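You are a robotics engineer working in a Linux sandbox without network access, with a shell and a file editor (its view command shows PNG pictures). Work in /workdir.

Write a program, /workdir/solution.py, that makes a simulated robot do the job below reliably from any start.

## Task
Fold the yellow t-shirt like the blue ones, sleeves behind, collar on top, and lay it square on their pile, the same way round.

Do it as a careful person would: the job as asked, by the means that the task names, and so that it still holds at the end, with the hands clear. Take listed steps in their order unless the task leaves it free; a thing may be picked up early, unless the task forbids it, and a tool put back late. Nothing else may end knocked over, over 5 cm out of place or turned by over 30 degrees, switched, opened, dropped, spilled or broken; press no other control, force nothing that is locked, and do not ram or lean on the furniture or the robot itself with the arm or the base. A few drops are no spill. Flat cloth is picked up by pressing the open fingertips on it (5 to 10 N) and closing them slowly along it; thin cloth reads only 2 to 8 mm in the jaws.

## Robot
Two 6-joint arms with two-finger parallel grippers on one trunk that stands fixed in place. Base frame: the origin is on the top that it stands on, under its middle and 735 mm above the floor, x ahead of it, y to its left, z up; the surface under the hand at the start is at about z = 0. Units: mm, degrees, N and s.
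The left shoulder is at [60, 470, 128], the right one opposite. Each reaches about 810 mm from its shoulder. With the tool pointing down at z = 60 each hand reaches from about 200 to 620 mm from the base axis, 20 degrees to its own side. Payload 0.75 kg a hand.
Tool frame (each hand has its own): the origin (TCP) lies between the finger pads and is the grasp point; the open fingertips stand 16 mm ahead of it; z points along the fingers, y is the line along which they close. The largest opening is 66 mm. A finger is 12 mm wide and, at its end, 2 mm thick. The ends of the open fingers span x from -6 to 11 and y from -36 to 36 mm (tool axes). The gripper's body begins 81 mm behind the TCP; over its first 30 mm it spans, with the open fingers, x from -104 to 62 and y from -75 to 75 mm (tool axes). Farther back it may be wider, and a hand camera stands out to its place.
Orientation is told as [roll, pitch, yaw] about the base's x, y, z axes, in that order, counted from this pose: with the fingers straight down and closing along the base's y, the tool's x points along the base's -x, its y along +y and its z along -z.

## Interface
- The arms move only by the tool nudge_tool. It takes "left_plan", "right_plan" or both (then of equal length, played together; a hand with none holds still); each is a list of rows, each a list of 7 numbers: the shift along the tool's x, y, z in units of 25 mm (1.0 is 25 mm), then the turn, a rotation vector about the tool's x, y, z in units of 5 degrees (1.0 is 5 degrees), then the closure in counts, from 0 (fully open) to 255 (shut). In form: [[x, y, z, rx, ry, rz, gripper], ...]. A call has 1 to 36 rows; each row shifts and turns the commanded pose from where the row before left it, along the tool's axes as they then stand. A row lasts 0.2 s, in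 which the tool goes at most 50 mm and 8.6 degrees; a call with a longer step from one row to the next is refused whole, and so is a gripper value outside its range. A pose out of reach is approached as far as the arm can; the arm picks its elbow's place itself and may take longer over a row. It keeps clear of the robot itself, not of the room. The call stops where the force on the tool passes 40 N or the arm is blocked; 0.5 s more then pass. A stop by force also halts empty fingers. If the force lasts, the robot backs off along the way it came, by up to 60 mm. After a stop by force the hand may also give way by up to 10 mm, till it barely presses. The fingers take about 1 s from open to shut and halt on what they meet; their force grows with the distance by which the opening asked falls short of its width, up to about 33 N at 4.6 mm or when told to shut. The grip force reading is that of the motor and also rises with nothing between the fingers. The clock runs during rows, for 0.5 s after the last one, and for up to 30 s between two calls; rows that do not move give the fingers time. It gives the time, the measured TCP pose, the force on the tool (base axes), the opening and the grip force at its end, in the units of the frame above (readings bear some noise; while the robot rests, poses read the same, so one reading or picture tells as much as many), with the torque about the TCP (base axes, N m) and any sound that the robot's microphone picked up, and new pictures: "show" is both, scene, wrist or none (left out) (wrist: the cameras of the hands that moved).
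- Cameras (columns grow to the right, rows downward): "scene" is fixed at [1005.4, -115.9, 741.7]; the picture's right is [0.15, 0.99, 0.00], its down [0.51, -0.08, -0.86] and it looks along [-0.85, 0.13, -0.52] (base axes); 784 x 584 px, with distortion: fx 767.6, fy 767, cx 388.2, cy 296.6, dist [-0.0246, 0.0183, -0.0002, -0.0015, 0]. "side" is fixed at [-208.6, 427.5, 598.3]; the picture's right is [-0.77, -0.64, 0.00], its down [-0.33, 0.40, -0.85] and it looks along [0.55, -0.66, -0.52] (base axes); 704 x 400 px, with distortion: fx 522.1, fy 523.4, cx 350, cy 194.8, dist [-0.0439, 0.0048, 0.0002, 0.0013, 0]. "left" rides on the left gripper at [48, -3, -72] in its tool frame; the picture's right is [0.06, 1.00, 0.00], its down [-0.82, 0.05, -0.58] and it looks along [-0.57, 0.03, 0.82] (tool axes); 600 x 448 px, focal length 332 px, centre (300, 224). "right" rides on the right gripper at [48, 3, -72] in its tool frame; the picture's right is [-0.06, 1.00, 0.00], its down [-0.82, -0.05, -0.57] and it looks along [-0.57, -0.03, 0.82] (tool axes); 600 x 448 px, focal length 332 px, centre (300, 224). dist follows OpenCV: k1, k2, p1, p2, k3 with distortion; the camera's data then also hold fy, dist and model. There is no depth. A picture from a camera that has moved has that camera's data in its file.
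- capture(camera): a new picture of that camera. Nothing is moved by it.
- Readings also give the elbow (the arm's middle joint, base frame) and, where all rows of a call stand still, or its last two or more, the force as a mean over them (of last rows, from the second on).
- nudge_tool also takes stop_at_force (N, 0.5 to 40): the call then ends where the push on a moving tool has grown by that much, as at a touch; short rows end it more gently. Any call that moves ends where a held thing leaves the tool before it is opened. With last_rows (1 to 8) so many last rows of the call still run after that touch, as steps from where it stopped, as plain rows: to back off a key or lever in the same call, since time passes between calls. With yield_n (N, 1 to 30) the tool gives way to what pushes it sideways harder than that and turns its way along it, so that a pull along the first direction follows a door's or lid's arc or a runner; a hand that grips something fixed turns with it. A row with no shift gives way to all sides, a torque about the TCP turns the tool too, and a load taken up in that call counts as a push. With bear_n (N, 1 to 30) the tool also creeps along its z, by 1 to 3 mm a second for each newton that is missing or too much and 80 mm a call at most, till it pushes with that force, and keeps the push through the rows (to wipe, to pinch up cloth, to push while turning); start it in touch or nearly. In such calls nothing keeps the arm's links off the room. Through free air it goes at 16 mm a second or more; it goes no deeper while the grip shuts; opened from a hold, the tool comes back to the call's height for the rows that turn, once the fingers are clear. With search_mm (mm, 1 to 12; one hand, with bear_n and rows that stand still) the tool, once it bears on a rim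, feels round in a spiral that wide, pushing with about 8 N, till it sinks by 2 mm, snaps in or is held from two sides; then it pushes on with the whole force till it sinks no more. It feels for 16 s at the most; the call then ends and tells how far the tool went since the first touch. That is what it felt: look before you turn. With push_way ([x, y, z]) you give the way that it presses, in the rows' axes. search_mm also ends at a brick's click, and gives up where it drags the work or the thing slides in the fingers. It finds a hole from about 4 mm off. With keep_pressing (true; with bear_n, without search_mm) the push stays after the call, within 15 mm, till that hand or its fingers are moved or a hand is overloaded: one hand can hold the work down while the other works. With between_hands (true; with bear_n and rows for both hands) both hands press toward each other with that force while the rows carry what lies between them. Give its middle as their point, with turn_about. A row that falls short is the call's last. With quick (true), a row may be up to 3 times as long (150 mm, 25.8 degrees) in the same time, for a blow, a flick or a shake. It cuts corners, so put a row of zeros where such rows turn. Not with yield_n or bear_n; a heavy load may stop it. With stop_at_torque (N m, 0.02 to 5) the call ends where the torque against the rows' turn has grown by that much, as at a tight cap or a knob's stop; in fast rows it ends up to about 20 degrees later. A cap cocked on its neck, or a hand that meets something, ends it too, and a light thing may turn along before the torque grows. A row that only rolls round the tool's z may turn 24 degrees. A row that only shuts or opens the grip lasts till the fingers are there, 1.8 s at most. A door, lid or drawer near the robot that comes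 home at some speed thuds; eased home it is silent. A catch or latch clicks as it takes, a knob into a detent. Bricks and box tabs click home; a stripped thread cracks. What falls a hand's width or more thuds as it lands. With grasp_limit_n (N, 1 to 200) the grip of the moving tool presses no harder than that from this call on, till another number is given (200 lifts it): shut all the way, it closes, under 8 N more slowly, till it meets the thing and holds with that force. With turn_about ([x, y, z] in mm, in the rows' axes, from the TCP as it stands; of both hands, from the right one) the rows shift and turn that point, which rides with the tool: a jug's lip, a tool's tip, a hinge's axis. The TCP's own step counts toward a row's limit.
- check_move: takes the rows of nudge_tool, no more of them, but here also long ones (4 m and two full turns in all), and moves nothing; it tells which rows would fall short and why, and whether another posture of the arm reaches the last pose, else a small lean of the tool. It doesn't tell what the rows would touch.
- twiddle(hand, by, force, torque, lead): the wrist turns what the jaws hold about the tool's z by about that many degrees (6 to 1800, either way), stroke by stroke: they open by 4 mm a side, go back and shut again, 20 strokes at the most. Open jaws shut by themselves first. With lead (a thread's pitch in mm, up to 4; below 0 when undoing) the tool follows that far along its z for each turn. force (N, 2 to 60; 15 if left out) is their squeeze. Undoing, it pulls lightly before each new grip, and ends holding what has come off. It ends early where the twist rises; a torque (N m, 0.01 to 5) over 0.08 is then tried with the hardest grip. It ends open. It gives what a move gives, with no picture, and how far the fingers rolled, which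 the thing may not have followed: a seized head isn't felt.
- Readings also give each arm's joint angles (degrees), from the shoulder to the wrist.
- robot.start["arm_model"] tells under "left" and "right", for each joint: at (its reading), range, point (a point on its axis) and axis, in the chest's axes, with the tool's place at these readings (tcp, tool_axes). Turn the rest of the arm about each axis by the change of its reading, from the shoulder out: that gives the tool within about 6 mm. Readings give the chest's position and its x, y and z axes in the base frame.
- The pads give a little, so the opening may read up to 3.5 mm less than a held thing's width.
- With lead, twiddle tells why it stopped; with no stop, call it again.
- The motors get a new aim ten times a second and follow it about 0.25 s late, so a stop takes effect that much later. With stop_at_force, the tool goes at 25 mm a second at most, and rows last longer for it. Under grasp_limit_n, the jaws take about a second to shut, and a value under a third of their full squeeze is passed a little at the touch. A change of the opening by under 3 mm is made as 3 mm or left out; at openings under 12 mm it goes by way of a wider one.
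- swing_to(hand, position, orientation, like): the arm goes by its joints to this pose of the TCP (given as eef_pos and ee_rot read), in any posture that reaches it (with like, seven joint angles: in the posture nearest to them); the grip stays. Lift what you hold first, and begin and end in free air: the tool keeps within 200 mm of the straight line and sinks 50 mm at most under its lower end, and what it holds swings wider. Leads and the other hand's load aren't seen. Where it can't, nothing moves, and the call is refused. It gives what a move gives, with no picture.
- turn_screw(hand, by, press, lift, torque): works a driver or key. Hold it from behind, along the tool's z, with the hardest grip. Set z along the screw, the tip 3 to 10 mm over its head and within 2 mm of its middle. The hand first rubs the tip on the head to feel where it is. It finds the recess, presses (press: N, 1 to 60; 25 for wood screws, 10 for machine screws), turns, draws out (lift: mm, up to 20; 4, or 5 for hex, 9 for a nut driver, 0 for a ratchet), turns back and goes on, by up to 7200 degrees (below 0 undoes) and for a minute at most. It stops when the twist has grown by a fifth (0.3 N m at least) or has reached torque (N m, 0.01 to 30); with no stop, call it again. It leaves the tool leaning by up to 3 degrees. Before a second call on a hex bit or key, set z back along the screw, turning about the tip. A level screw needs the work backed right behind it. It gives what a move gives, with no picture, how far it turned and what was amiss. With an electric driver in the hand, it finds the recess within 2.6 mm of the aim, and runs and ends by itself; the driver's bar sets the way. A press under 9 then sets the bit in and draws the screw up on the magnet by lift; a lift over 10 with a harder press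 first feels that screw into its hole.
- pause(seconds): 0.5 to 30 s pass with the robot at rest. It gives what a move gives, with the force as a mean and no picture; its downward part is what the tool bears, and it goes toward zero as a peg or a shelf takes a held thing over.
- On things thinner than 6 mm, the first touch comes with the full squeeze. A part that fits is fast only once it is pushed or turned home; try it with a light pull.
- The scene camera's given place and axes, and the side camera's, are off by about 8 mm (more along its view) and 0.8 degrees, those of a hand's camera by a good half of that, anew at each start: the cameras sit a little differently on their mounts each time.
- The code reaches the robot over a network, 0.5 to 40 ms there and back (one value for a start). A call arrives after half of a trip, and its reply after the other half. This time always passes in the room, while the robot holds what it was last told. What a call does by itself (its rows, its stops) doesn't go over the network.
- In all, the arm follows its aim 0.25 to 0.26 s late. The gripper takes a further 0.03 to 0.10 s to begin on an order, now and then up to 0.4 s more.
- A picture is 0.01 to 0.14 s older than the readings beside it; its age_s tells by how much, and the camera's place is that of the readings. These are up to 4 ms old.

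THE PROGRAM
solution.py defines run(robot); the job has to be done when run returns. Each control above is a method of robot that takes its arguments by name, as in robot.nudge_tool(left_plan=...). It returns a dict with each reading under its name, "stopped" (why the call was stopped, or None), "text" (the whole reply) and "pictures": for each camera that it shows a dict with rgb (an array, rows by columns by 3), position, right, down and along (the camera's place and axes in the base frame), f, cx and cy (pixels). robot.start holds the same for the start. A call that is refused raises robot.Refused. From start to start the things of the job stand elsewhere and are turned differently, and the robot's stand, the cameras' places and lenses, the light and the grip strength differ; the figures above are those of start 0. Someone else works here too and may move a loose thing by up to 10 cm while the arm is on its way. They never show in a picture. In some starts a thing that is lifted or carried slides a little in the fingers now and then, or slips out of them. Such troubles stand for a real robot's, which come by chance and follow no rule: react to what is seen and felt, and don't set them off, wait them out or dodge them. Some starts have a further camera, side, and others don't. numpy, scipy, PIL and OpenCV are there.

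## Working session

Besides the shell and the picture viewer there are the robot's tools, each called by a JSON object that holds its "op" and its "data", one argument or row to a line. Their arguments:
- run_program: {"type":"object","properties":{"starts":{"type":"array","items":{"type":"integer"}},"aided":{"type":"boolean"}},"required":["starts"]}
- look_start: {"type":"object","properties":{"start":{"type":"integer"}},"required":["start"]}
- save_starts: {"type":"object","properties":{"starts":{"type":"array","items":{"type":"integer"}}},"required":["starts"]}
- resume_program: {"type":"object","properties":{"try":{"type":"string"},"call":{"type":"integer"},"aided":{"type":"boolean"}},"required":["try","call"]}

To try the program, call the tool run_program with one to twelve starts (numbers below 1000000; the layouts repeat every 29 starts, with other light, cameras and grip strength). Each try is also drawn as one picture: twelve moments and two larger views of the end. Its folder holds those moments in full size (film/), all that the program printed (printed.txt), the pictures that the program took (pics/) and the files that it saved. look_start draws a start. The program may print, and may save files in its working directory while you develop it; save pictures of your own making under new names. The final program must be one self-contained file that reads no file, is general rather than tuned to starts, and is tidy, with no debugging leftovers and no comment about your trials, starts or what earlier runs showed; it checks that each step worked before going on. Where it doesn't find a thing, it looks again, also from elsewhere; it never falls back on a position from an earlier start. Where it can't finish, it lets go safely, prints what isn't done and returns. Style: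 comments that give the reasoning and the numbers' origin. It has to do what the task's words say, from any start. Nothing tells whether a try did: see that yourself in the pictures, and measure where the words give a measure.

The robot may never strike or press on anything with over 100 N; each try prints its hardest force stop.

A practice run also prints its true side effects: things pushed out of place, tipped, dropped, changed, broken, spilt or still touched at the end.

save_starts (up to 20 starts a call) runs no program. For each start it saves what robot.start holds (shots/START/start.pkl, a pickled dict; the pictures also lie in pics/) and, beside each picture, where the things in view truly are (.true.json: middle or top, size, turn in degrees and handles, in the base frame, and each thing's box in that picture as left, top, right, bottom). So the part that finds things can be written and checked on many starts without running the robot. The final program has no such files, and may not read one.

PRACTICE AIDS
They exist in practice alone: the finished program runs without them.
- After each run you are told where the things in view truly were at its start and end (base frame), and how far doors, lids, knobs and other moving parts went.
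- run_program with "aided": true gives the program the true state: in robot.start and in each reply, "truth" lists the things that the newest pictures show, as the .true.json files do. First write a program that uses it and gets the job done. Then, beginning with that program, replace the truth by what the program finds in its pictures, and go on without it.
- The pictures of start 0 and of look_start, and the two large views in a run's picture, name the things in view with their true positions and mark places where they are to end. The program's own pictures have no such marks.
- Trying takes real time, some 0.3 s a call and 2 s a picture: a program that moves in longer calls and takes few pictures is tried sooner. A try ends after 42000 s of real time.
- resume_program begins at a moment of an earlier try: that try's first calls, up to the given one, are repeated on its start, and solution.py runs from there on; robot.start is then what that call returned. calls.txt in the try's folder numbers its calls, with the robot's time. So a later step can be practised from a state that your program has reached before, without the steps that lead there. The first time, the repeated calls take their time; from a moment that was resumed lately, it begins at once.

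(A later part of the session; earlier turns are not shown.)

View /workdir/view/a.jpg

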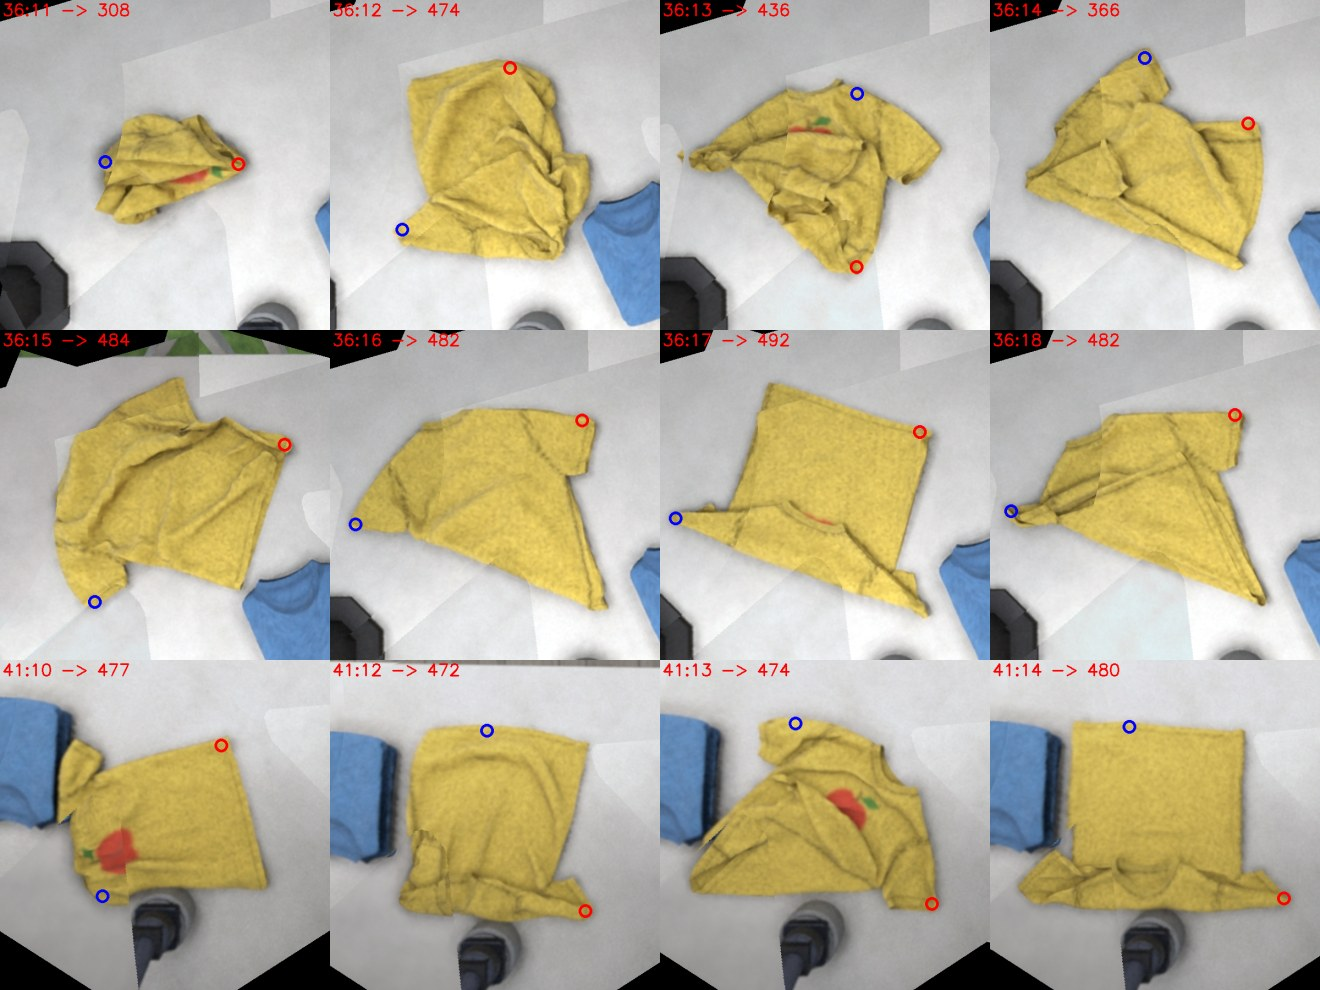

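```bash
cd /workdir && wc -l src/*.py dev/*.py && cat src/f_fold.py
```

```text
   330 src/a_arm.py
   265 src/b_see.py
   106 src/c_move.py
   284 src/d_grip.py
   306 src/e_spread.py
   139 src/f_fold.py
   150 src/g_pile.py
   137 src/h_run.py
  1801 dev/_all.py
    22 dev/b.py
    42 dev/ba0.py
    21 dev/ba1.py
    50 dev/ba2.py
    14 dev/crop.py
    44 dev/design.py
    33 dev/design2.py
    22 dev/e1.py
    52 dev/e10.py
    38 dev/e11.py
    14 dev/e12.py
    18 dev/e13.py
    16 dev/e14.py
    21 dev/e15.py
    18 dev/e2.py
    15 dev/e3.py
    17 dev/e4.py
    30 dev/e5.py
    46 dev/e6.py
    93 dev/e7.py
    30 dev/e8.py
    18 dev/e9.py
     5 dev/ed.py
    20 dev/fake.py
    84 dev/harness.py
    28 dev/laid.py
    11 dev/lay.py
    95 dev/lib0.py
    17 dev/load.py
    15 dev/mont.py
     5 dev/nom2.py
    65 dev/nominal.py
    14 dev/sheet0.py
    17 dev/show.py
    17 dev/t1.py
    15 dev/t2.py
    27 dev/tab.py
     1 dev/two.py
    18 dev/zoom.py
  4646 total


# ------------------------------------------------------------------ folding

def arch(start, end, closing, z_end):
    """Stops that turn pinched cloth over from start to end, along a low arch that keeps it just
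    slack. Toward the end the fingers point back at the fold, so that the flap lies flat."""
    way, reach = unit(end - start), np.linalg.norm(end - start) / 2
    back = -35 * heading(closing) @ way
    stops = [stop(start + way * reach * along, z_end + 0.8 * reach * up, closing, back * share, EASY)
             for along, up, share in ((0.45, 0.65, 0), (1.0, 1.0, 0.2), (1.55, 0.65, 0.8))]
    return stops + withdrawal(end, z_end, closing, back, 12 * way)


def crease(pile, v):
    """How far from the middle a side is folded. At the shoulders that gives the pile's width. At the
    hem it is a little less: a narrower flap would spring open, and this half has to stay hidden."""
    return pile.width / 2 + np.interp(v, [0, SHOULDERS], [-9, -5])


def loose_ends(bench, frame, side, bite):
    """Where to pinch the sleeve and the hem's corner of one side, as far as they lie beyond the
    crease, and where each of these points would lie if the shirt were quite flat."""
    outline, inward = frame.local(bench.outline), np.array([side * (bite - 10) / 2, 0])
    beyond = side * outline[:, 0] - crease(bench.table.pile, outline[:, 1])
    upper, lower, ends = outline[:, 1] > ARMPIT - 40, outline[:, 1] < 90, []
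    if beyond[upper].max() > 22:
        # While the shirt hangs by its hem, the shoulders roll under and draw the sleeves in.
        end, seen = sleeve_end(outline, side), sleeve_end(frame.local(rim(bench.mask)), side)
        rolled_under = short_of(side * seen[0], CUFF[0] - 4) * (side * seen[0] > BODY_WIDTH / 2 - 10)
        ends.append((end, end + [side * rolled_under, (CUFF[1] - seen[1]) / 2]))
    if beyond[lower].max() > 22:
        v = outline[np.argmax(outline @ [side, -1.2]), 1] + 18
        ends.append([(side * np.max(side * outline[np.abs(outline[:, 1] - v) < 6, 0]), v)] * 2)
    return [np.array(pair) - inward for pair in ends]


def fold_side(bench, frame, side):
    """Folds one side with its sleeve onto the back: with both hands at once where they
    reach, else the sleeve first. Returns the shirt's frame after that."""
    pile, misses = bench.table.pile, 0
    unmoved = np.array([point for point in frame.local(rim(bench.mask, 12.0)) if side * point[0] < 40])
    for attempt in range(5):
        bite = 24 + 5 * misses
        ends = loose_ends(bench, frame, side, bite)
        if not ends:
            break
        ways, closing = [], bearing(frame.u)
        for end, (u, v) in ends:
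            # What is rolled under is first drawn out, or it would stay as a pleat on the chest.
            start, out, goal = frame.place([end, 0.25 * end + 0.75 * np.array([u, v]), (2 * side * crease(pile, v) - u, v)])
            ways.append(approach(start, closing) + [stop(out, 16, closing, 0, FIRM)] + arch(out, goal, closing, 14))
        plan = bench.plan(ways)
        if plan.cost > AWKWARD and len(ways) > 1:
            plan = bench.plan(ways[:1])
        try:
            bench.pinch(plan, bite + 10)
            bench.lay_down(plan)
        except Trouble:
            bench.let_go()
            misses += 1
        bench.look()
        starts = [[*frame.place((u, BODY_LENGTH / 2 + v)), bearing(frame.v)]
                  for u, v in ((0, 0), (60, 0), (-60, 0), (0, 60), (0, -60))]
        frame, miss = fit_flat(bench.mask, starts, unmoved)
        if miss > 20:
            raise Trouble("the shirt got rumpled while a side was folded")
    return frame


def until_done(bench, act, done, failure, height):
    """Acts and looks until the step is seen to be done. After a trouble the next pinch takes more cloth."""
    for bite in (24, 30, 36):
        try:
            act(bite)
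        except Trouble:
            bench.let_go()
        bench.look(height)
        if done():
            return
    raise Trouble(failure)


def fold_in_half(bench, forward):
    """Carries the hem up to the collar. The front of the chest stays on the table and so stays smooth."""
    def act(bite):
        strip = Block(bench.mask, forward)
        frame, corners = strip.frame, [strip.corner(side, -1) for side in (-1, 1)]
        grips, opening = edge_grips(frame.place(corners), frame.origin, bite)
        half = np.linalg.norm(grips[0][0] - grips[1][0]) / 2 + 2
        # The fold comes midway between the hem's two places, and that is to be a pile's length
        # from the top, plus the 10 mm that its rounding takes.
        end = min(2 * (strip.reach[3] - bench.table.pile.length - 10) + strip.reach[1], strip.reach[3] - 22)
        ways = [approach(xy, bearing(frame.v)) + arch(xy, frame.place((side * half, end)), bearing(frame.v), 22)
                for side, (xy, _) in zip((-1, 1), grips)]
        plan = bench.plan(ways, 35.0)
        bench.pinch(plan, opening)
        bench.lay_down(plan)

    def folded():
        return Block(bench.mask, forward).length < BODY_LENGTH - 60

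    check_size(bench, forward, BODY_LENGTH - 10, "the sides are not folded straight")
    until_done(bench, act, folded, "the hem could not be picked up", 12.0)
    check_size(bench, forward, bench.table.pile.length, "the shirt did not fold in half")


def check_size(bench, forward, length, failure):
    """Gives up on a fold that later steps cannot make neat any more."""
    block, pile = Block(bench.mask, forward), bench.table.pile
    if not -55 < block.width - pile.width < 20 or abs(block.length - length) > 32 or block.reach[[0, 2]].sum() > pile.width + 50:
        raise Trouble(failure)


def turning_plan(bench, packet, bite, floor=0.0):
    """A plan that lifts the packet, which lies at this height, by the corners of its fold and lays it
    face up on the pile."""
    pile, frame, depth = bench.table.pile, packet.frame, packet.reach[[1, 3]].sum()
    grips, _ = edge_grips(frame.place([packet.corner(side, -1) for side in (-1, 1)]), frame.origin, bite)
    # The hands part by 12 mm, since a slack fold sags and draws its corners in.
    half, closing = np.linalg.norm(grips[0][0] - grips[1][0]) / 2 + 6, bearing(frame.v)
    # The fold comes to lie 28 mm beyond the fingertips. The pile's top reads up to 10 mm too low.
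    spot, top = Frame(pile.frame.place((0, 28 - (pile.length + depth) / 4)), pile.frame.v), pile.height + 10
    # The sleeves may slip out below. If they brushed the pile on the way, the two halves would splay.
    high, ways = top + depth + 65, []
    for side, (xy, _) in zip((-1, 1), grips):
        lay = laying_stops(spot, side * np.sign(frame.v @ spot.v) * half, depth, 10, closing, top, 20)
        ways.append(approach(xy, closing, floor + 2) + [stop(xy + 45 * frame.v, floor + 100, closing, 0, EASY),
                                                        stop(xy + 0.7 * depth * frame.v, high, closing),
                                                        stop(lay[0], high, lay[0][3])] + lay)
    return bench.plan(ways, 30.0)


def lay_on_pile(bench, packet, bite, floor=0.0):
    plan = turning_plan(bench, packet, bite, floor)
    bench.pinch(plan, bite + 16, look=not floor)
    plan.follow(bench.arms, PINCHED + 3)
    bench.arms.still({hand: SHUT for hand in HANDS}, 4)       # till it has stopped swinging
    bench.lay_down(plan)
```

```bash
cd /workdir && cat src/h_run.py src/g_pile.py
```

```text
# -------------------------------------------------------------- inspection

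COLLAR_SEAM, COLLAR_EDGE = 56.0, 42.0       # radii of the two half circles that border the collar's rib


def seams_and_creases(views, frame, height):
    """A top view of the packet, 1 mm a cell, in which seams and creases are dark lines, and which of its
    cells show plain cloth. It is made of the red light alone, in which the print looks like the cloth."""
    points = frame.grid(280, 300, 1.0)
    laid, quality = zip(*(project(view, np.dstack([view.colour[..., :2], view.shirt]), height, points) for view in views))
    best = np.argmax([np.mean(seen[40:-40, 40:-40] > 0) + 0.02 * seen.mean() for seen in quality])
    red, green, shirt = np.moveaxis(laid[best], -1, 0)
    plain = cv2.erode(np.uint8((shirt > 0.5) & (quality[best] > 0) & (red > green)), disc(2)) > 0
    around = cv2.GaussianBlur(red * plain, (0, 0), 7.0) / (cv2.GaussianBlur(np.float32(plain), (0, 0), 7.0) + 1e-3)
    return np.where(plain, red / (around + 0.02) - 1, 0).clip(-0.25, 0.25), plain, frame.local(points)


def find_collar(lines, uv):
    """The middle of the collar's half circles."""
    du, dv = np.meshgrid(np.arange(-70, 71.0), np.arange(-70, 71.0))
    radius, lower = np.hypot(du, dv), dv < -15

    def ring(r):
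        weights = np.exp(-((radius - r) / 2.5) ** 2) * lower
        return weights / weights.sum()

    pattern = ring((COLLAR_SEAM + COLLAR_EDGE) / 2) - (ring(COLLAR_SEAM) + ring(COLLAR_EDGE)) / 2
    match = cv2.filter2D(lines, -1, pattern, borderType=cv2.BORDER_CONSTANT)
    return uv[np.unravel_index(match.argmax(), match.shape)]


def deepest_crease(lines, where):
    """How dark the darkest straight line of 40 mm is."""
    du, dv = np.meshgrid(np.arange(-20, 21.0), np.arange(-20, 21.0))
    darkest = 0.0
    for c, s in heading(np.arange(0, 180, 15)).T:
        stroke = np.exp(-((du * s - dv * c) / 2.0) ** 2) * (np.hypot(du, dv) <= 20)
        darkest = max(darkest, -cv2.filter2D(lines * where, -1, stroke / stroke.sum()).min())
    return darkest


def examine(bench, views):
    """Measures the packet on the pile. Returns it, the faults that only a new folding mends, and those
    that laying it again may mend, each as a share of what is allowed: 25 mm for the size and the edges
    and 15 mm for what sticks out are the task's figures."""
    pile = bench.table.pile
    # A packet is some 40 mm thick, and widest a little above half of that.
    mask = footprint(views, "shirt", pile.height + 26)
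    if area(mask & pile.mask) < 0.5 * pile.area or area(footprint(views, "printed", pile.height + 34)) < 35 ** 2:
        raise Trouble("the shirt does not lie face up on the pile")
    packet = Block(mask, pile.frame.v)
    core, size = np.array([packet.width, packet.length]), np.array([pile.width, pile.length + 5])
    outline = pile.frame.local(packet.frame.place(packet.outline))
    lines, plain, uv = seams_and_creases(views, packet.frame, pile.height + 34)
    collar = find_collar(lines, uv)
    chest = (cv2.erode(np.uint8(plain), disc(10)) > 0) & (np.linalg.norm(uv - collar, axis=2) > COLLAR_SEAM + 10)
    blue = pile.frame.local(MAP_POINTS[footprint(views, "blue", pile.height)])
    folding = {"the collar is not in the middle": max(abs(collar[0]) / 22, abs(collar[1] - packet.reach[3]) / 35),
               "the pile has moved under the shirt": np.max(np.abs(blue) - size / 2, initial=0) / 20}
    laying = {"the shirt is not of the pile's size": np.abs([core - size, np.ptp(outline, axis=0) - size]).max() / 25,
              "the shirt's edges are off the pile's": np.abs([outline.max(0) - size / 2, outline.min(0) + size / 2]).max() / 25,
              "something sticks out": (packet.reach[:3] - core[[0, 1, 0]] / 2).max() / 15,
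              # The blue shirts, with their sloping shoulders, fill 0.9 of their rectangle.
              "the shirt is not square": max((0.9 - packet.fill) / 0.08, abs(pile.frame.u @ packet.frame.v) / 0.15),
              # The weave alone gives 0.05, a pleat 0.15 and more.
              "the shirt is not smooth": deepest_crease(lines, chest) / 0.15}
    return packet, folding, laying


def worst(faults):
    return max(faults, key=faults.get)


def lay_square(bench, allowed):
    """Looks at the packet on the pile, and lays it again if that may help: hanging, it straightens itself."""
    pile = bench.table.pile
    for again in (2, 1, 0):
        packet, folding, laying = examine(bench, bench.eyes.inspect(pile.frame.origin))
        faults = folding | laying
        if max(faults.values()) <= allowed:
            return
        if not again or max(folding.values()) > allowed + 0.2:
            raise Trouble(worst(faults))
        try:
            lay_on_pile(bench, packet, 24 + 4 * again, pile.height + 8)
        except Trouble:
            bench.let_go()


# ----------------------------------------------------------------- the job

# The share of each limit that the attempts may use up. The first ones leave room for the
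# cameras' error of some 4 mm; later, a result at the limit is better than yet another folding.
ALLOWANCES = (0.85, 0.9, 1.0, 1.1, 1.25, 1.5)
LAST_START = 7 * 3600       # seconds; an attempt that began later might not end in the time given


def fold_and_stack(bench, allowed):
    if not bench.table:
        bench.get_ready()
    frame = open_out(bench)
    for side in (-1, 1):
        frame = fold_side(bench, frame, side)
    fold_in_half(bench, frame.v)
    stack(bench, frame.v)
    lay_square(bench, allowed)
    if not pile_is_home(bench):
        bring_back(bench)
        _, folding, laying = examine(bench, bench.eyes.inspect(bench.table.pile.frame.origin))
        if max((folding | laying).values()) > allowed + 0.4:
            raise Trouble(worst(folding | laying))


def run(robot):
    bench, began, undone = Bench(robot), time.monotonic(), []

    def succeeds(step, *arguments):
        """Runs a step. After a trouble, notes what is not done and lets go."""
        try:
            step(*arguments)
            return True
        except (Trouble, robot.Refused) as trouble:
            undone.append(str(trouble))
            with contextlib.suppress(robot.Refused):
                bench.let_go()
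            return False

    for allowed in ALLOWANCES:
        undone.clear()
        if succeeds(fold_and_stack, bench, allowed) or time.monotonic() - began > LAST_START:
            break
    if undone and not pile_is_home(bench):
        succeeds(bring_back, bench)
    succeeds(travel, bench.arms, {hand: REST_POSE for hand in HANDS})
    print("Not done: " + "; ".join(undone) if undone else "The shirt is folded and lies on the pile.")


# --------------------------------------------------------- sliding the pile
# A packet keeps its shape only while both hands hold it, and the pile may stand beyond one
# hand's reach. Then the pile is slid to where both reach it, and back again with the shirt on it.

# Pushes: the side that leads (degrees from the collar), the way's length, and how far the pile turns on it.
PUSHES = np.array(list(itertools.product((0, 90, 180, 270), (15, 25, 35, 50, 65, 80, 100, 125, 150, 175, 200, 230, 260),
                                         (-40, -32, -25, -19, -14, -10, -6, -3, 0, 3, 6, 10, 14, 19, 25, 32, 40))), float)
SQUARE = np.array(list(itertools.product(np.linspace(-0.5, 0.5, 5), repeat=2)))


def placed(centres, directions, points):
    """Where points (u, v) lie on the table for many frames at once."""
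    v = np.moveaxis(heading(directions), 0, -1)[..., None, :]
    points = np.asarray(points, float)
    return centres[..., None, :] + points[:, :1] * v[..., ::-1] * [1, -1] + points[:, 1:] * v


def pushes(table, centre, direction, room):
    """All pushes from this place of the pile: their costs, the ways of the fingertips and their bearings,
    and the pile's middles and bearings at the end. room: the top view of the distance to obstacles."""
    pile = table.pile
    side, length, turned = PUSHES.T[..., None]
    directions = direction + turned * np.linspace(0, 1, 7)
    steps = np.moveaxis(heading((directions[:, 1:] + directions[:, :-1]) / 2 + side) * length / 6, 0, -1)
    centres = centre + np.cumsum(np.pad(steps, ((0, 0), (1, 0), (0, 0))), axis=1)
    # The pile goes square to the pushed face, and turns the faster the farther from its middle it is pushed.
    depth, breadth = np.where(side % 180, pile.width, pile.length) / 2, np.where(side % 180, pile.length, pile.width) / 2
    # It rubs on the table as if it stood on its corners; the open fingertips span 33 mm to each side.
    lever = (depth ** 2 + breadth ** 2) * np.radians(turned) / length
    aside = np.clip(lever, 48 - breadth, breadth - 48)
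    ahead = np.moveaxis(heading(directions + side), 0, -1)
    fingers = centres - depth[..., None] * ahead + aside[..., None] * ahead[..., ::-1] * [1, -1]
    edges = placed(centres, directions, SQUARE * [pile.width, pile.length])
    clear = np.minimum(sample(room, edges), table.inside(edges) + 10).min(2)
    cost = 1 + (length / 300 + (turned / 40) ** 2 + IMPOSSIBLE * (np.abs(lever - aside) > 28))[:, 0]
    cost += (short_of(clear.min(1), min(15, clear[0, 0])) / 3) ** 2 + (short_of(clear[:, -1], 15) / 8) ** 2
    # The hand comes down 30 mm behind the pile, and its wrist leans farther back.
    behind = fingers - 30 * ahead
    cost += (short_of(sample(room, behind[:, 0]), 45) / 6) ** 2 + (short_of(free_room(behind).min(1), 65) / 6) ** 2
    cost += np.min([reach_cost(hand, fingers - 60 * ahead).max(1) for hand in HANDS], axis=0) / 3
    return cost, fingers, directions + side, centres[:, -1], directions[:, -1]


def pushing_stops(fingers, ways):
    """The open fingers lean so that only their tips touch, 12 mm up: they push the lowest shirt,
    and the others ride on it. A fingertip's side lies 7 mm from its middle."""
    def behind(i, back, z):
        return stop(fingers[i] - (7 + back) * heading(ways[i]), z, ways[i] - 90, 0, EXACT, 25)

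    return [behind(0, 28, HOVER + 20), behind(0, 24, 30), behind(0, 22, 12)] + \
        [behind(i, 0, 12) for i in range(len(fingers))] + [behind(-1, 25, 16), behind(-1, 35, HOVER + 20)]


def pushing_plan(bench, room, judge):
    """The push that, with the best one after it, brings the pile to the best place, and the frame
    that it should end in. judge: the cost of the pile's middles and bearings."""
    table = Table(bench.table.limits, bench.table.pile, pushing=True)
    cost, fingers, ways, centres, directions = pushes(table, table.pile.frame.origin, bearing(table.pile.frame.v), room)
    total = cost + judge(centres, directions)
    for i in np.r_[np.argsort(total)[:25], np.flatnonzero(cost < 8)[::9]]:
        next_cost, _, _, *ends = pushes(table, centres[i], directions[i], room)
        total[i] = min(total[i], cost[i] + (next_cost + judge(*ends)).min())
    for i in np.argsort(total)[:10]:
        plan = bench.plan([pushing_stops(fingers[i], ways[i])], 25.0, table)
        if plan.cost < AWKWARD:
            return plan, Frame(centres[i], heading(directions[i]))
    raise Trouble("no hand can get behind the pile")


def push(bench, judge, loaded=False):
    """Pushes the pile once and finds it again. loaded: the shirt lies on it."""
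    room = free_room(MAP_POINTS) if loaded else np.minimum(free_room(MAP_POINTS), signed_distance(bench.mask))
    plan, end = pushing_plan(bench, room, judge)
    bench.home = bench.home or bench.table.pile.frame
    arms = bench.arms
    travel(arms, {hand: plan.paths[hand][0] if hand in plan.paths else REST_POSE for hand in HANDS})
    try:
        plan.follow(arms, 2)
        plan.settle(arms)
        plan.follow(arms, -3, step=15.0)
        plan.follow(arms)
    except Trouble:
        bench.let_go()
    bench.find_pile(bench.eyes.inspect(end.origin), end.v + bench.table.pile.frame.v, "cloth" if loaded else "blue")


def laying_cost(centres, directions):
    """How awkward it is for the two hands to lay the packet on a pile in these frames."""
    cost = (np.sin(np.radians(directions)) / 0.6) ** 2
    for hand in HANDS:
        held = np.where((np.cos(np.radians(directions)) * SIDE[hand] > 0)[..., None, None],
                        *(placed(centres, directions, [(u, -105), (u, 125)]) for u in (-70, 70)))
        cost = cost + (reach_cost(hand, held) + (short_of(free_room(held), 70) / 8) ** 2
                       + (short_of(held[..., 0], 60) / 10) ** 2).sum(-1)
    return 2 * np.sqrt(cost)


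def distance_from(home):
    """The judge of pushes that are to bring the pile back: 1 for each 4 mm, or 1.6 degrees."""
    return lambda centres, directions: np.hypot(np.linalg.norm(centres - home.origin, axis=-1),
                                                2.5 * near_bearing(directions - bearing(home.v), 0)) / 4


def pile_is_home(bench, near=5.0):
    frame = bench.home and bench.table.pile.frame
    return not frame or distance_from(bench.home)(frame.origin, bearing(frame.v)) < near


def bring_back(bench):
    """Slides the pile back to within 20 mm or 8 degrees of where it stood; after a few pushes, 30 mm
    or 12 degrees will do."""
    bench.look(bench.table.pile.height)
    loaded = bench.on_pile()
    for near in (5, 5, 6, 7.5, 7.5, 7.5, 7.5):
        push(bench, distance_from(bench.home), loaded)
        if pile_is_home(bench, near):
            return
    raise Trouble("the pile is not back in its place")


def make_room(bench):
    """Slides the pile aside if it stands where the shirt has to be spread. Tells whether it did."""
    pile = bench.table.pile

    def in_the_way(centres, directions):
        return short_of(np.abs(placed(centres, directions, SQUARE * [pile.width, pile.length])[..., 1]).min(-1), 190) / 6

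    # Beyond this cost, a hand misses a sleeve or a corner of the hem.
    crowded = lay_spots(bench.table, BODY_WIDTH - 10, BODY_LENGTH - 15, SLANTS + against(pile), True)[0][0] > 30
    if crowded:
        push(bench, in_the_way)
    return crowded


def stack(bench, forward):
    """Turns the packet over onto the pile, which is first brought within easy reach."""
    pile = bench.table.pile
    for attempt in range(6):
        if laying_cost(pile.frame.origin, bearing(pile.frame.v)) < 16 + 4 * attempt \
                and turning_plan(bench, Block(bench.mask, forward), 28).cost < AWKWARD:
            break
        push(bench, laying_cost)

    def act(bite):
        bench.find_pile(bench.eyes.inspect(pile.frame.origin), pile.frame.v)
        lay_on_pile(bench, Block(bench.mask, forward), bite + 4)

    until_done(bench, act, bench.on_pile, "the packet could not be picked up", 12.0)
```

```bash
cd /workdir && cat src/d_grip.py
```

```text
# ----------------------------------------------------------- fingertip paths

SHUT = 255
# How closely a stop's pitch and its closing direction are kept.
LOOSE, EASY, FIRM, LEVEL, EXACT = (0.3, 0.3), (1, 1), (4, 4), (100, 12), (100, 100)


def stop(xy, z, closing, pitch=0.0, firmness=LOOSE, lean=0.0):
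    """A point on a path of the fingertips. The fingers close along the compass bearing closing; with
    a pitch they also point that way, by so many degrees from straight down, with a lean to its left."""
    return np.array([xy[0], xy[1], z, closing, pitch, lean, *np.log(firmness)])


def stop_axes(point):
    return turn(Z, point[3] - 90) @ turn(X, point[4]) @ turn(Y, point[5]) @ FINGERS_DOWN


# How the tool may depart from a stop's axes to reach it: lean (about the closing direction,
# which keeps both tips level), pitch and closing direction, each with the hand either way round.
TILTS = (-70, -57, -45, -34, -24, -15, -7, 0, 7, 15, 24, 34, 45, 57, 70)
DEPARTURES = np.array(list(itertools.product(TILTS, TILTS, (-45, -22, 0, 22, 45))), float)
DEPARTURE_AXES = [turn(Z, DEPARTURES[:, 2] + flip) @ turn(Y, DEPARTURES[:, 0]) @ turn(X, DEPARTURES[:, 1])
                  for flip in (0, 180)]
AWKWARD, IMPOSSIBLE = 300.0, 1000.0       # costs of a plan
FENCE_OUT, FENCE_UP = 70.0, 300.0


def short_of(value, wanted):
    return np.maximum(wanted - value, 0)


def postures(hand, point, table, other_arm):
    """The best joint angles that bring the fingertips to a stop, and their costs."""
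    found = []
    for departure in DEPARTURE_AXES:
        axes = stop_axes(point) @ departure
        q = inverse(hand, point[:3] - TIP * axes[..., 2], axes)
        cost = (DEPARTURES / 30) ** 2 @ [0.6 + abs(point[5]) / 5, *np.exp(point[6:])]
        # Pitched more, one open fingertip stands so high that the cloth slides through under it.
        cost += IMPOSSIBLE * (np.abs(DEPARTURES[:, 1]) > 7) * (point[6] > np.log(LEVEL[0] / 2))
        # Near a straight elbow the joints' friction reads as tens of newtons and stops the arm.
        cost += (short_of(q[:, 2], 55) / 12) ** 2 + (short_of(slack(q), 12) / 6) ** 2 + IMPOSSIBLE * (slack(q) < 3)
        best = np.argsort(cost)[:160]
        found.append((q[best], cost[best]))
    q, cost = (np.concatenate(column) for column in zip(*found))
    fingertips, balls = np.split(arm_balls(hand, q)[:, :-5], [1], axis=1)
    room, over_table = gap(balls, np.vstack([table.balls, other_arm])), (balls[..., 2] - balls[..., 3]).min(1)
    room = np.minimum(room, gap(fingertips, FIXED_BALLS) - 8)
    # Furniture or a railing may stand close by, so low down the arm stays over the table.
    fenced = np.maximum(table.inside(balls[..., :2]) + FENCE_OUT, balls[..., 2] - FENCE_UP) - balls[..., 3]
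    room = np.minimum(room, fenced.min(1))
    cost += (short_of(room, 35) / 10) ** 2 + (short_of(over_table, 12) / 6) ** 2
    return q, cost + IMPOSSIBLE * ((room < 5) | (over_table < 0))


def cheapest_path(hand, points, table, other_arm, start):
    """One posture for each point, chosen for the whole path at once (dynamic programming),
    so that no wrist joint runs into its end with the cloth in the hand."""
    stages = [postures(hand, point, table, balls) for point, balls in zip(points, other_arm)]
    if start is not None:
        stages[0] = start[None], np.zeros(1)
    total, back = stages[0][1], []
    for (before, _), (q, cost) in zip(stages, stages[1:]):
        change = (before ** 2).sum(1)[:, None] + (q ** 2).sum(1) - 2 * before @ q.T
        ways = total[:, None] + change / 20 ** 2 + IMPOSSIBLE * (change > 75 ** 2)
        back.append(ways.argmin(0))
        total = ways.min(0) + cost
    chosen = [total.argmin()]
    for pointers in back[::-1]:
        chosen.append(pointers[chosen[-1]])
    return np.array([q[i] for (q, _), i in zip(stages, chosen[::-1])]), total.min()


def tip_of(hand, q):
    p, axes = forward(hand, q)
    return p + TIP * axes[..., 2]


class Plan:
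    """Joint paths that take one or both hands' fingertips through lists of stops, together.
    A hand without stops is taken to rest. start: the joint angles at the first stops, if given."""

    def __init__(self, stops, table, start=None, spacing=40.0):
        self.stops = {hand: np.array(way) for hand, way in stops.items()}
        lengths = np.max([np.linalg.norm(np.diff(way[:, :5] * [1, 1, 1, 2, 2], axis=0), axis=1)
                          for way in self.stops.values()], axis=0)
        self.marks = np.r_[0, np.cumsum(np.maximum(np.ceil(lengths / spacing), 1))].astype(int)
        points = {hand: np.stack([np.interp(np.arange(self.marks[-1] + 1), self.marks, column) for column in way.T], 1)
                  for hand, way in self.stops.items()}
        self.cost = np.inf
        for order in itertools.permutations(stops):
            other = OTHER[order[0]]
            # The hand that is planned first leaves room for an upright other hand.
            others = [np.array([[*(p[:3] + UP * up), 40] for up in (50, 110, 180)]) for p in points[other]] \
                if other in stops else [arm_balls(other, REST_POSE)] * (self.marks[-1] + 1)
            paths, costs = {}, {}
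            # If the second hand then finds no room, the first one gives way in a second round.
            for again in range(len(order)):
                if not again or IMPOSSIBLE <= costs[order[1]] and costs[order[0]] < IMPOSSIBLE:
                    for hand in order:
                        paths[hand], costs[hand] = cheapest_path(hand, points[hand], table, others, start and start[hand])
                        others = arm_balls(hand, paths[hand])
            if sum(costs.values()) < self.cost:
                self.paths, self.cost = paths, sum(costs.values())
        self.done = 0

    def follow(self, arms, upto=-1, **options):
        """Moves on to the stop of that number. If cloth slips or a row falls a little short, the
        call ends early; the move then goes on from there, and the next look shows what came of it."""
        end = self.marks[upto]
        for _ in range(4):
            ahead = {hand: path[min(self.done + 1, end):end + 1] for hand, path in self.paths.items()}
            if arms.play(ahead, **options):
                self.done = end
                return
            if arms.met_something():
                break
            misses = np.max([np.linalg.norm(tip_of(hand, path[self.done:end + 1]) - tip_of(hand, arms.joints(hand)), axis=1)
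                             for hand, path in self.paths.items()], axis=0)
            self.done += misses.argmin()
            if self.done == end and misses[-1] < 15:
                return
        raise Trouble("a hand could not follow its path")

    def retreat(self, arms):
        """Goes back the way it came, which is known to be free."""
        arms.play({hand: path[self.done::-1] for hand, path in self.paths.items()})
        self.done = 0

    def settle(self, arms, within=2.5):
        """Friction leaves the hands some mm short after a move; up to two more take that out."""
        goals = {hand: path[self.done] for hand, path in self.paths.items()}
        for _ in range(2):
            if max(np.linalg.norm(tip_of(h, q) - tip_of(h, arms.joints(h))) for h, q in goals.items()) > within:
                arms.play({hand: [q] for hand, q in goals.items()})


# ---------------------------------------------------------------- gripping

def closure_for(opening):
    return int(round(255 * (1 - opening / 66.0)))


HOVER = 110.0
PINCHED = 3       # the number of the stop at which a plan that begins with approach() has the cloth


def approach(xy, closing, z=0.0):
    """The stops down to a pinch, with both fingertips level."""
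    return [stop(xy, z + up, closing, 0, firmness)
            for up, firmness in ((HOVER, FIRM), (35, LEVEL), (14, LEVEL), (3, LEVEL))]


def withdrawal(xy, z, closing, pitch, away):
    """The stops at which cloth is let go and the fingers are drawn off it, by away (mm in x and y)
    as far as there is room for that."""
    away = away * np.clip((free_room(xy + away) - 45) / 30, 0, 1)
    return [stop(xy, z, closing, pitch, FIRM), stop(xy + away, z + 35, closing, pitch, EASY),
            stop(xy + away, z + HOVER - 10, closing, pitch * 0.6)]


LET_GO = -3       # the number of the stop at which a plan that ends with withdrawal() lets go
EMPTY = 1.0       # mm; shut fingers read less with nothing in them, and about 2 or more with cloth


class Bench:
    """The robot at its table, with what it saw there last."""

    def __init__(self, robot):
        self.arms = Arms(robot)
        self.eyes = Eyes(self.arms)
        self.table = self.mask = self.outline = self.printed = self.height = None
        self.home = None        # where the pile stood before it was first pushed

    def get_ready(self):
        views = self.eyes.calibrate() + self.eyes.survey()
        close = self.eyes.inspect(Pile(views).frame.origin)
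        self.table = Table(table_limits(views[-4:]), Pile(close))

    def look(self, height=4.0, views=None):
        """Finds the shirt, whose outline lies at this height, and the pile, which may have been moved."""
        views = views or self.eyes.survey()
        if area(footprint(views, "shirt", height)) < 90 ** 2:
            views = views + self.eyes.tour_round()
        self.mask, self.height = footprint(views, "shirt", height), height
        if area(self.mask) < 90 ** 2:
            raise Trouble("the yellow shirt is not in view")
        pile = self.table.pile
        if area(footprint(views, "blue", pile.height)) > 0.9 * pile.area:
            self.find_pile(views, pile.frame.v)
        # Pinches are chosen on this outline; a fingertip comes down 10 mm outside it and needs the bare table.
        free = self.mask & (self.table.room > 18) & (self.table.inside(MAP_POINTS) > 12)
        self.outline = rim(free if area(free) > 60 ** 2 else self.mask)
        self.printed = footprint(views, "printed", height)

    def find_pile(self, views, forward, kind="blue"):
        self.table.pile.find(views, forward, kind)
        self.table = Table(self.table.limits, self.table.pile)

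    def face_up(self):
        return area(self.printed) > 35 ** 2

    def on_pile(self):
        return area(self.mask & self.table.pile.mask) > 90 ** 2

    def plan(self, ways, spacing=25.0, table=None):
        """The cheapest way to share one or two lists of stops between the hands."""
        return min((Plan(dict(zip(hands, ways)), table or self.table, spacing=spacing)
                    for hands in itertools.permutations(HANDS, len(ways))), key=lambda plan: plan.cost)

    def unlike(self, hand, xy):
        """The share of the surroundings of a place that this hand's camera sees otherwise than at
        the last look. Near the outline the cloth's thickness misleads, so that is left out."""
        view, = self.eyes.mark([self.arms.shoot(hand)])
        seen, quality = project(view, view.shirt, self.height)
        judged = (quality > 0) & (np.linalg.norm(MAP_POINTS - xy, axis=2) < 70) & (np.abs(signed_distance(self.mask)) > 12)
        return ((seen > 0.5) != self.mask)[judged].sum() / max(judged.sum(), 500)

    def pinch(self, plan, opening, look=True):
        """Presses the open fingertips on the cloth with 7 N, as the task says, and closes them.
        look: first makes sure that the shirt still lies as it did at the last look."""
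        if plan.cost >= IMPOSSIBLE:
            raise Trouble("the shirt is out of reach")
        arms = self.arms
        travel(arms, {hand: plan.paths[hand][0] if hand in plan.paths else REST_POSE for hand in HANDS}, HOVER - 10)
        if look and max(self.unlike(hand, way[0, :2]) for hand, way in plan.stops.items()) > 0.3:
            raise Trouble("the shirt has been moved")
        ajar = {hand: closure_for(opening) for hand in plan.paths}
        plan.follow(arms, 1, closure=ajar)
        plan.follow(arms, 2)
        plan.settle(arms)
        plan.follow(arms, PINCHED)
        arms.still(ajar, 2, bear_n=7.0)
        arms.still({hand: SHUT for hand in ajar}, bear_n=7.0)
        if min(arms.width(hand) for hand in ajar) < EMPTY:
            arms.still({hand: closure_for(25) for hand in ajar})
            plan.retreat(arms)
            raise Trouble("a pinch came up empty")

    def lay_down(self, plan, opening=22.0):
        """Goes on to the plan's end. The fingers open only a little, so that they do not sweep the cloth."""
        plan.follow(self.arms, LET_GO)
        plan.settle(self.arms, 4.0)
        self.arms.still({hand: closure_for(opening) for hand in plan.paths})
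        plan.follow(self.arms)

    def let_go(self):
        """After a trouble: lowers what the hands still hold, opens them and lifts them clear."""
        arms = self.arms

        def level(hands, z):
            goals = {}
            for hand in hands:
                p, axes = arms.pose(hand)
                goal = at(p, z + (self.table.pile.height if self.table and sample(self.table.room, p[:2]) < 30 else 0))
                if slack(inverse(hand, goal, axes)) > -10:
                    goals[hand] = goal, axes
            return goals and arms.line(goals)

        shut = [hand for hand in HANDS if arms.closure[hand] == SHUT]
        level([hand for hand in shut if arms.pose(hand)[0][2] > 120 and arms.width(hand) >= EMPTY], 80.0)
        if shut:
            arms.still({hand: closure_for(25) for hand in shut})
        level([hand for hand in HANDS if arms.pose(hand)[0][2] < HOVER], HOVER + TIP)


def tips(arms):
    return {hand: tip_of(hand, arms.joints(hand)) for hand in HANDS}


def pull_taut(arms, widest, force=5.0):
    """Draws the hands apart, in turn, until the cloth between them pulls back. Returns their distance."""
    for hand in itertools.islice(itertools.cycle(HANDS), 8):
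        before = tips(arms)
        outward = unit(at(before[hand] - before[OTHER[hand]]))
        way = [float(v) for v in outward @ arms.pose(hand)[1]]
        arms.still({hand: SHUT}, 12, bear_n=force, push_way=way)
        after = tips(arms)
        apart = np.linalg.norm(after["left"] - after["right"])
        if (after[hand] - before[hand]) @ outward < 8 or apart > widest or min(map(arms.width, HANDS)) < EMPTY / 2:
            break
    return apart
```

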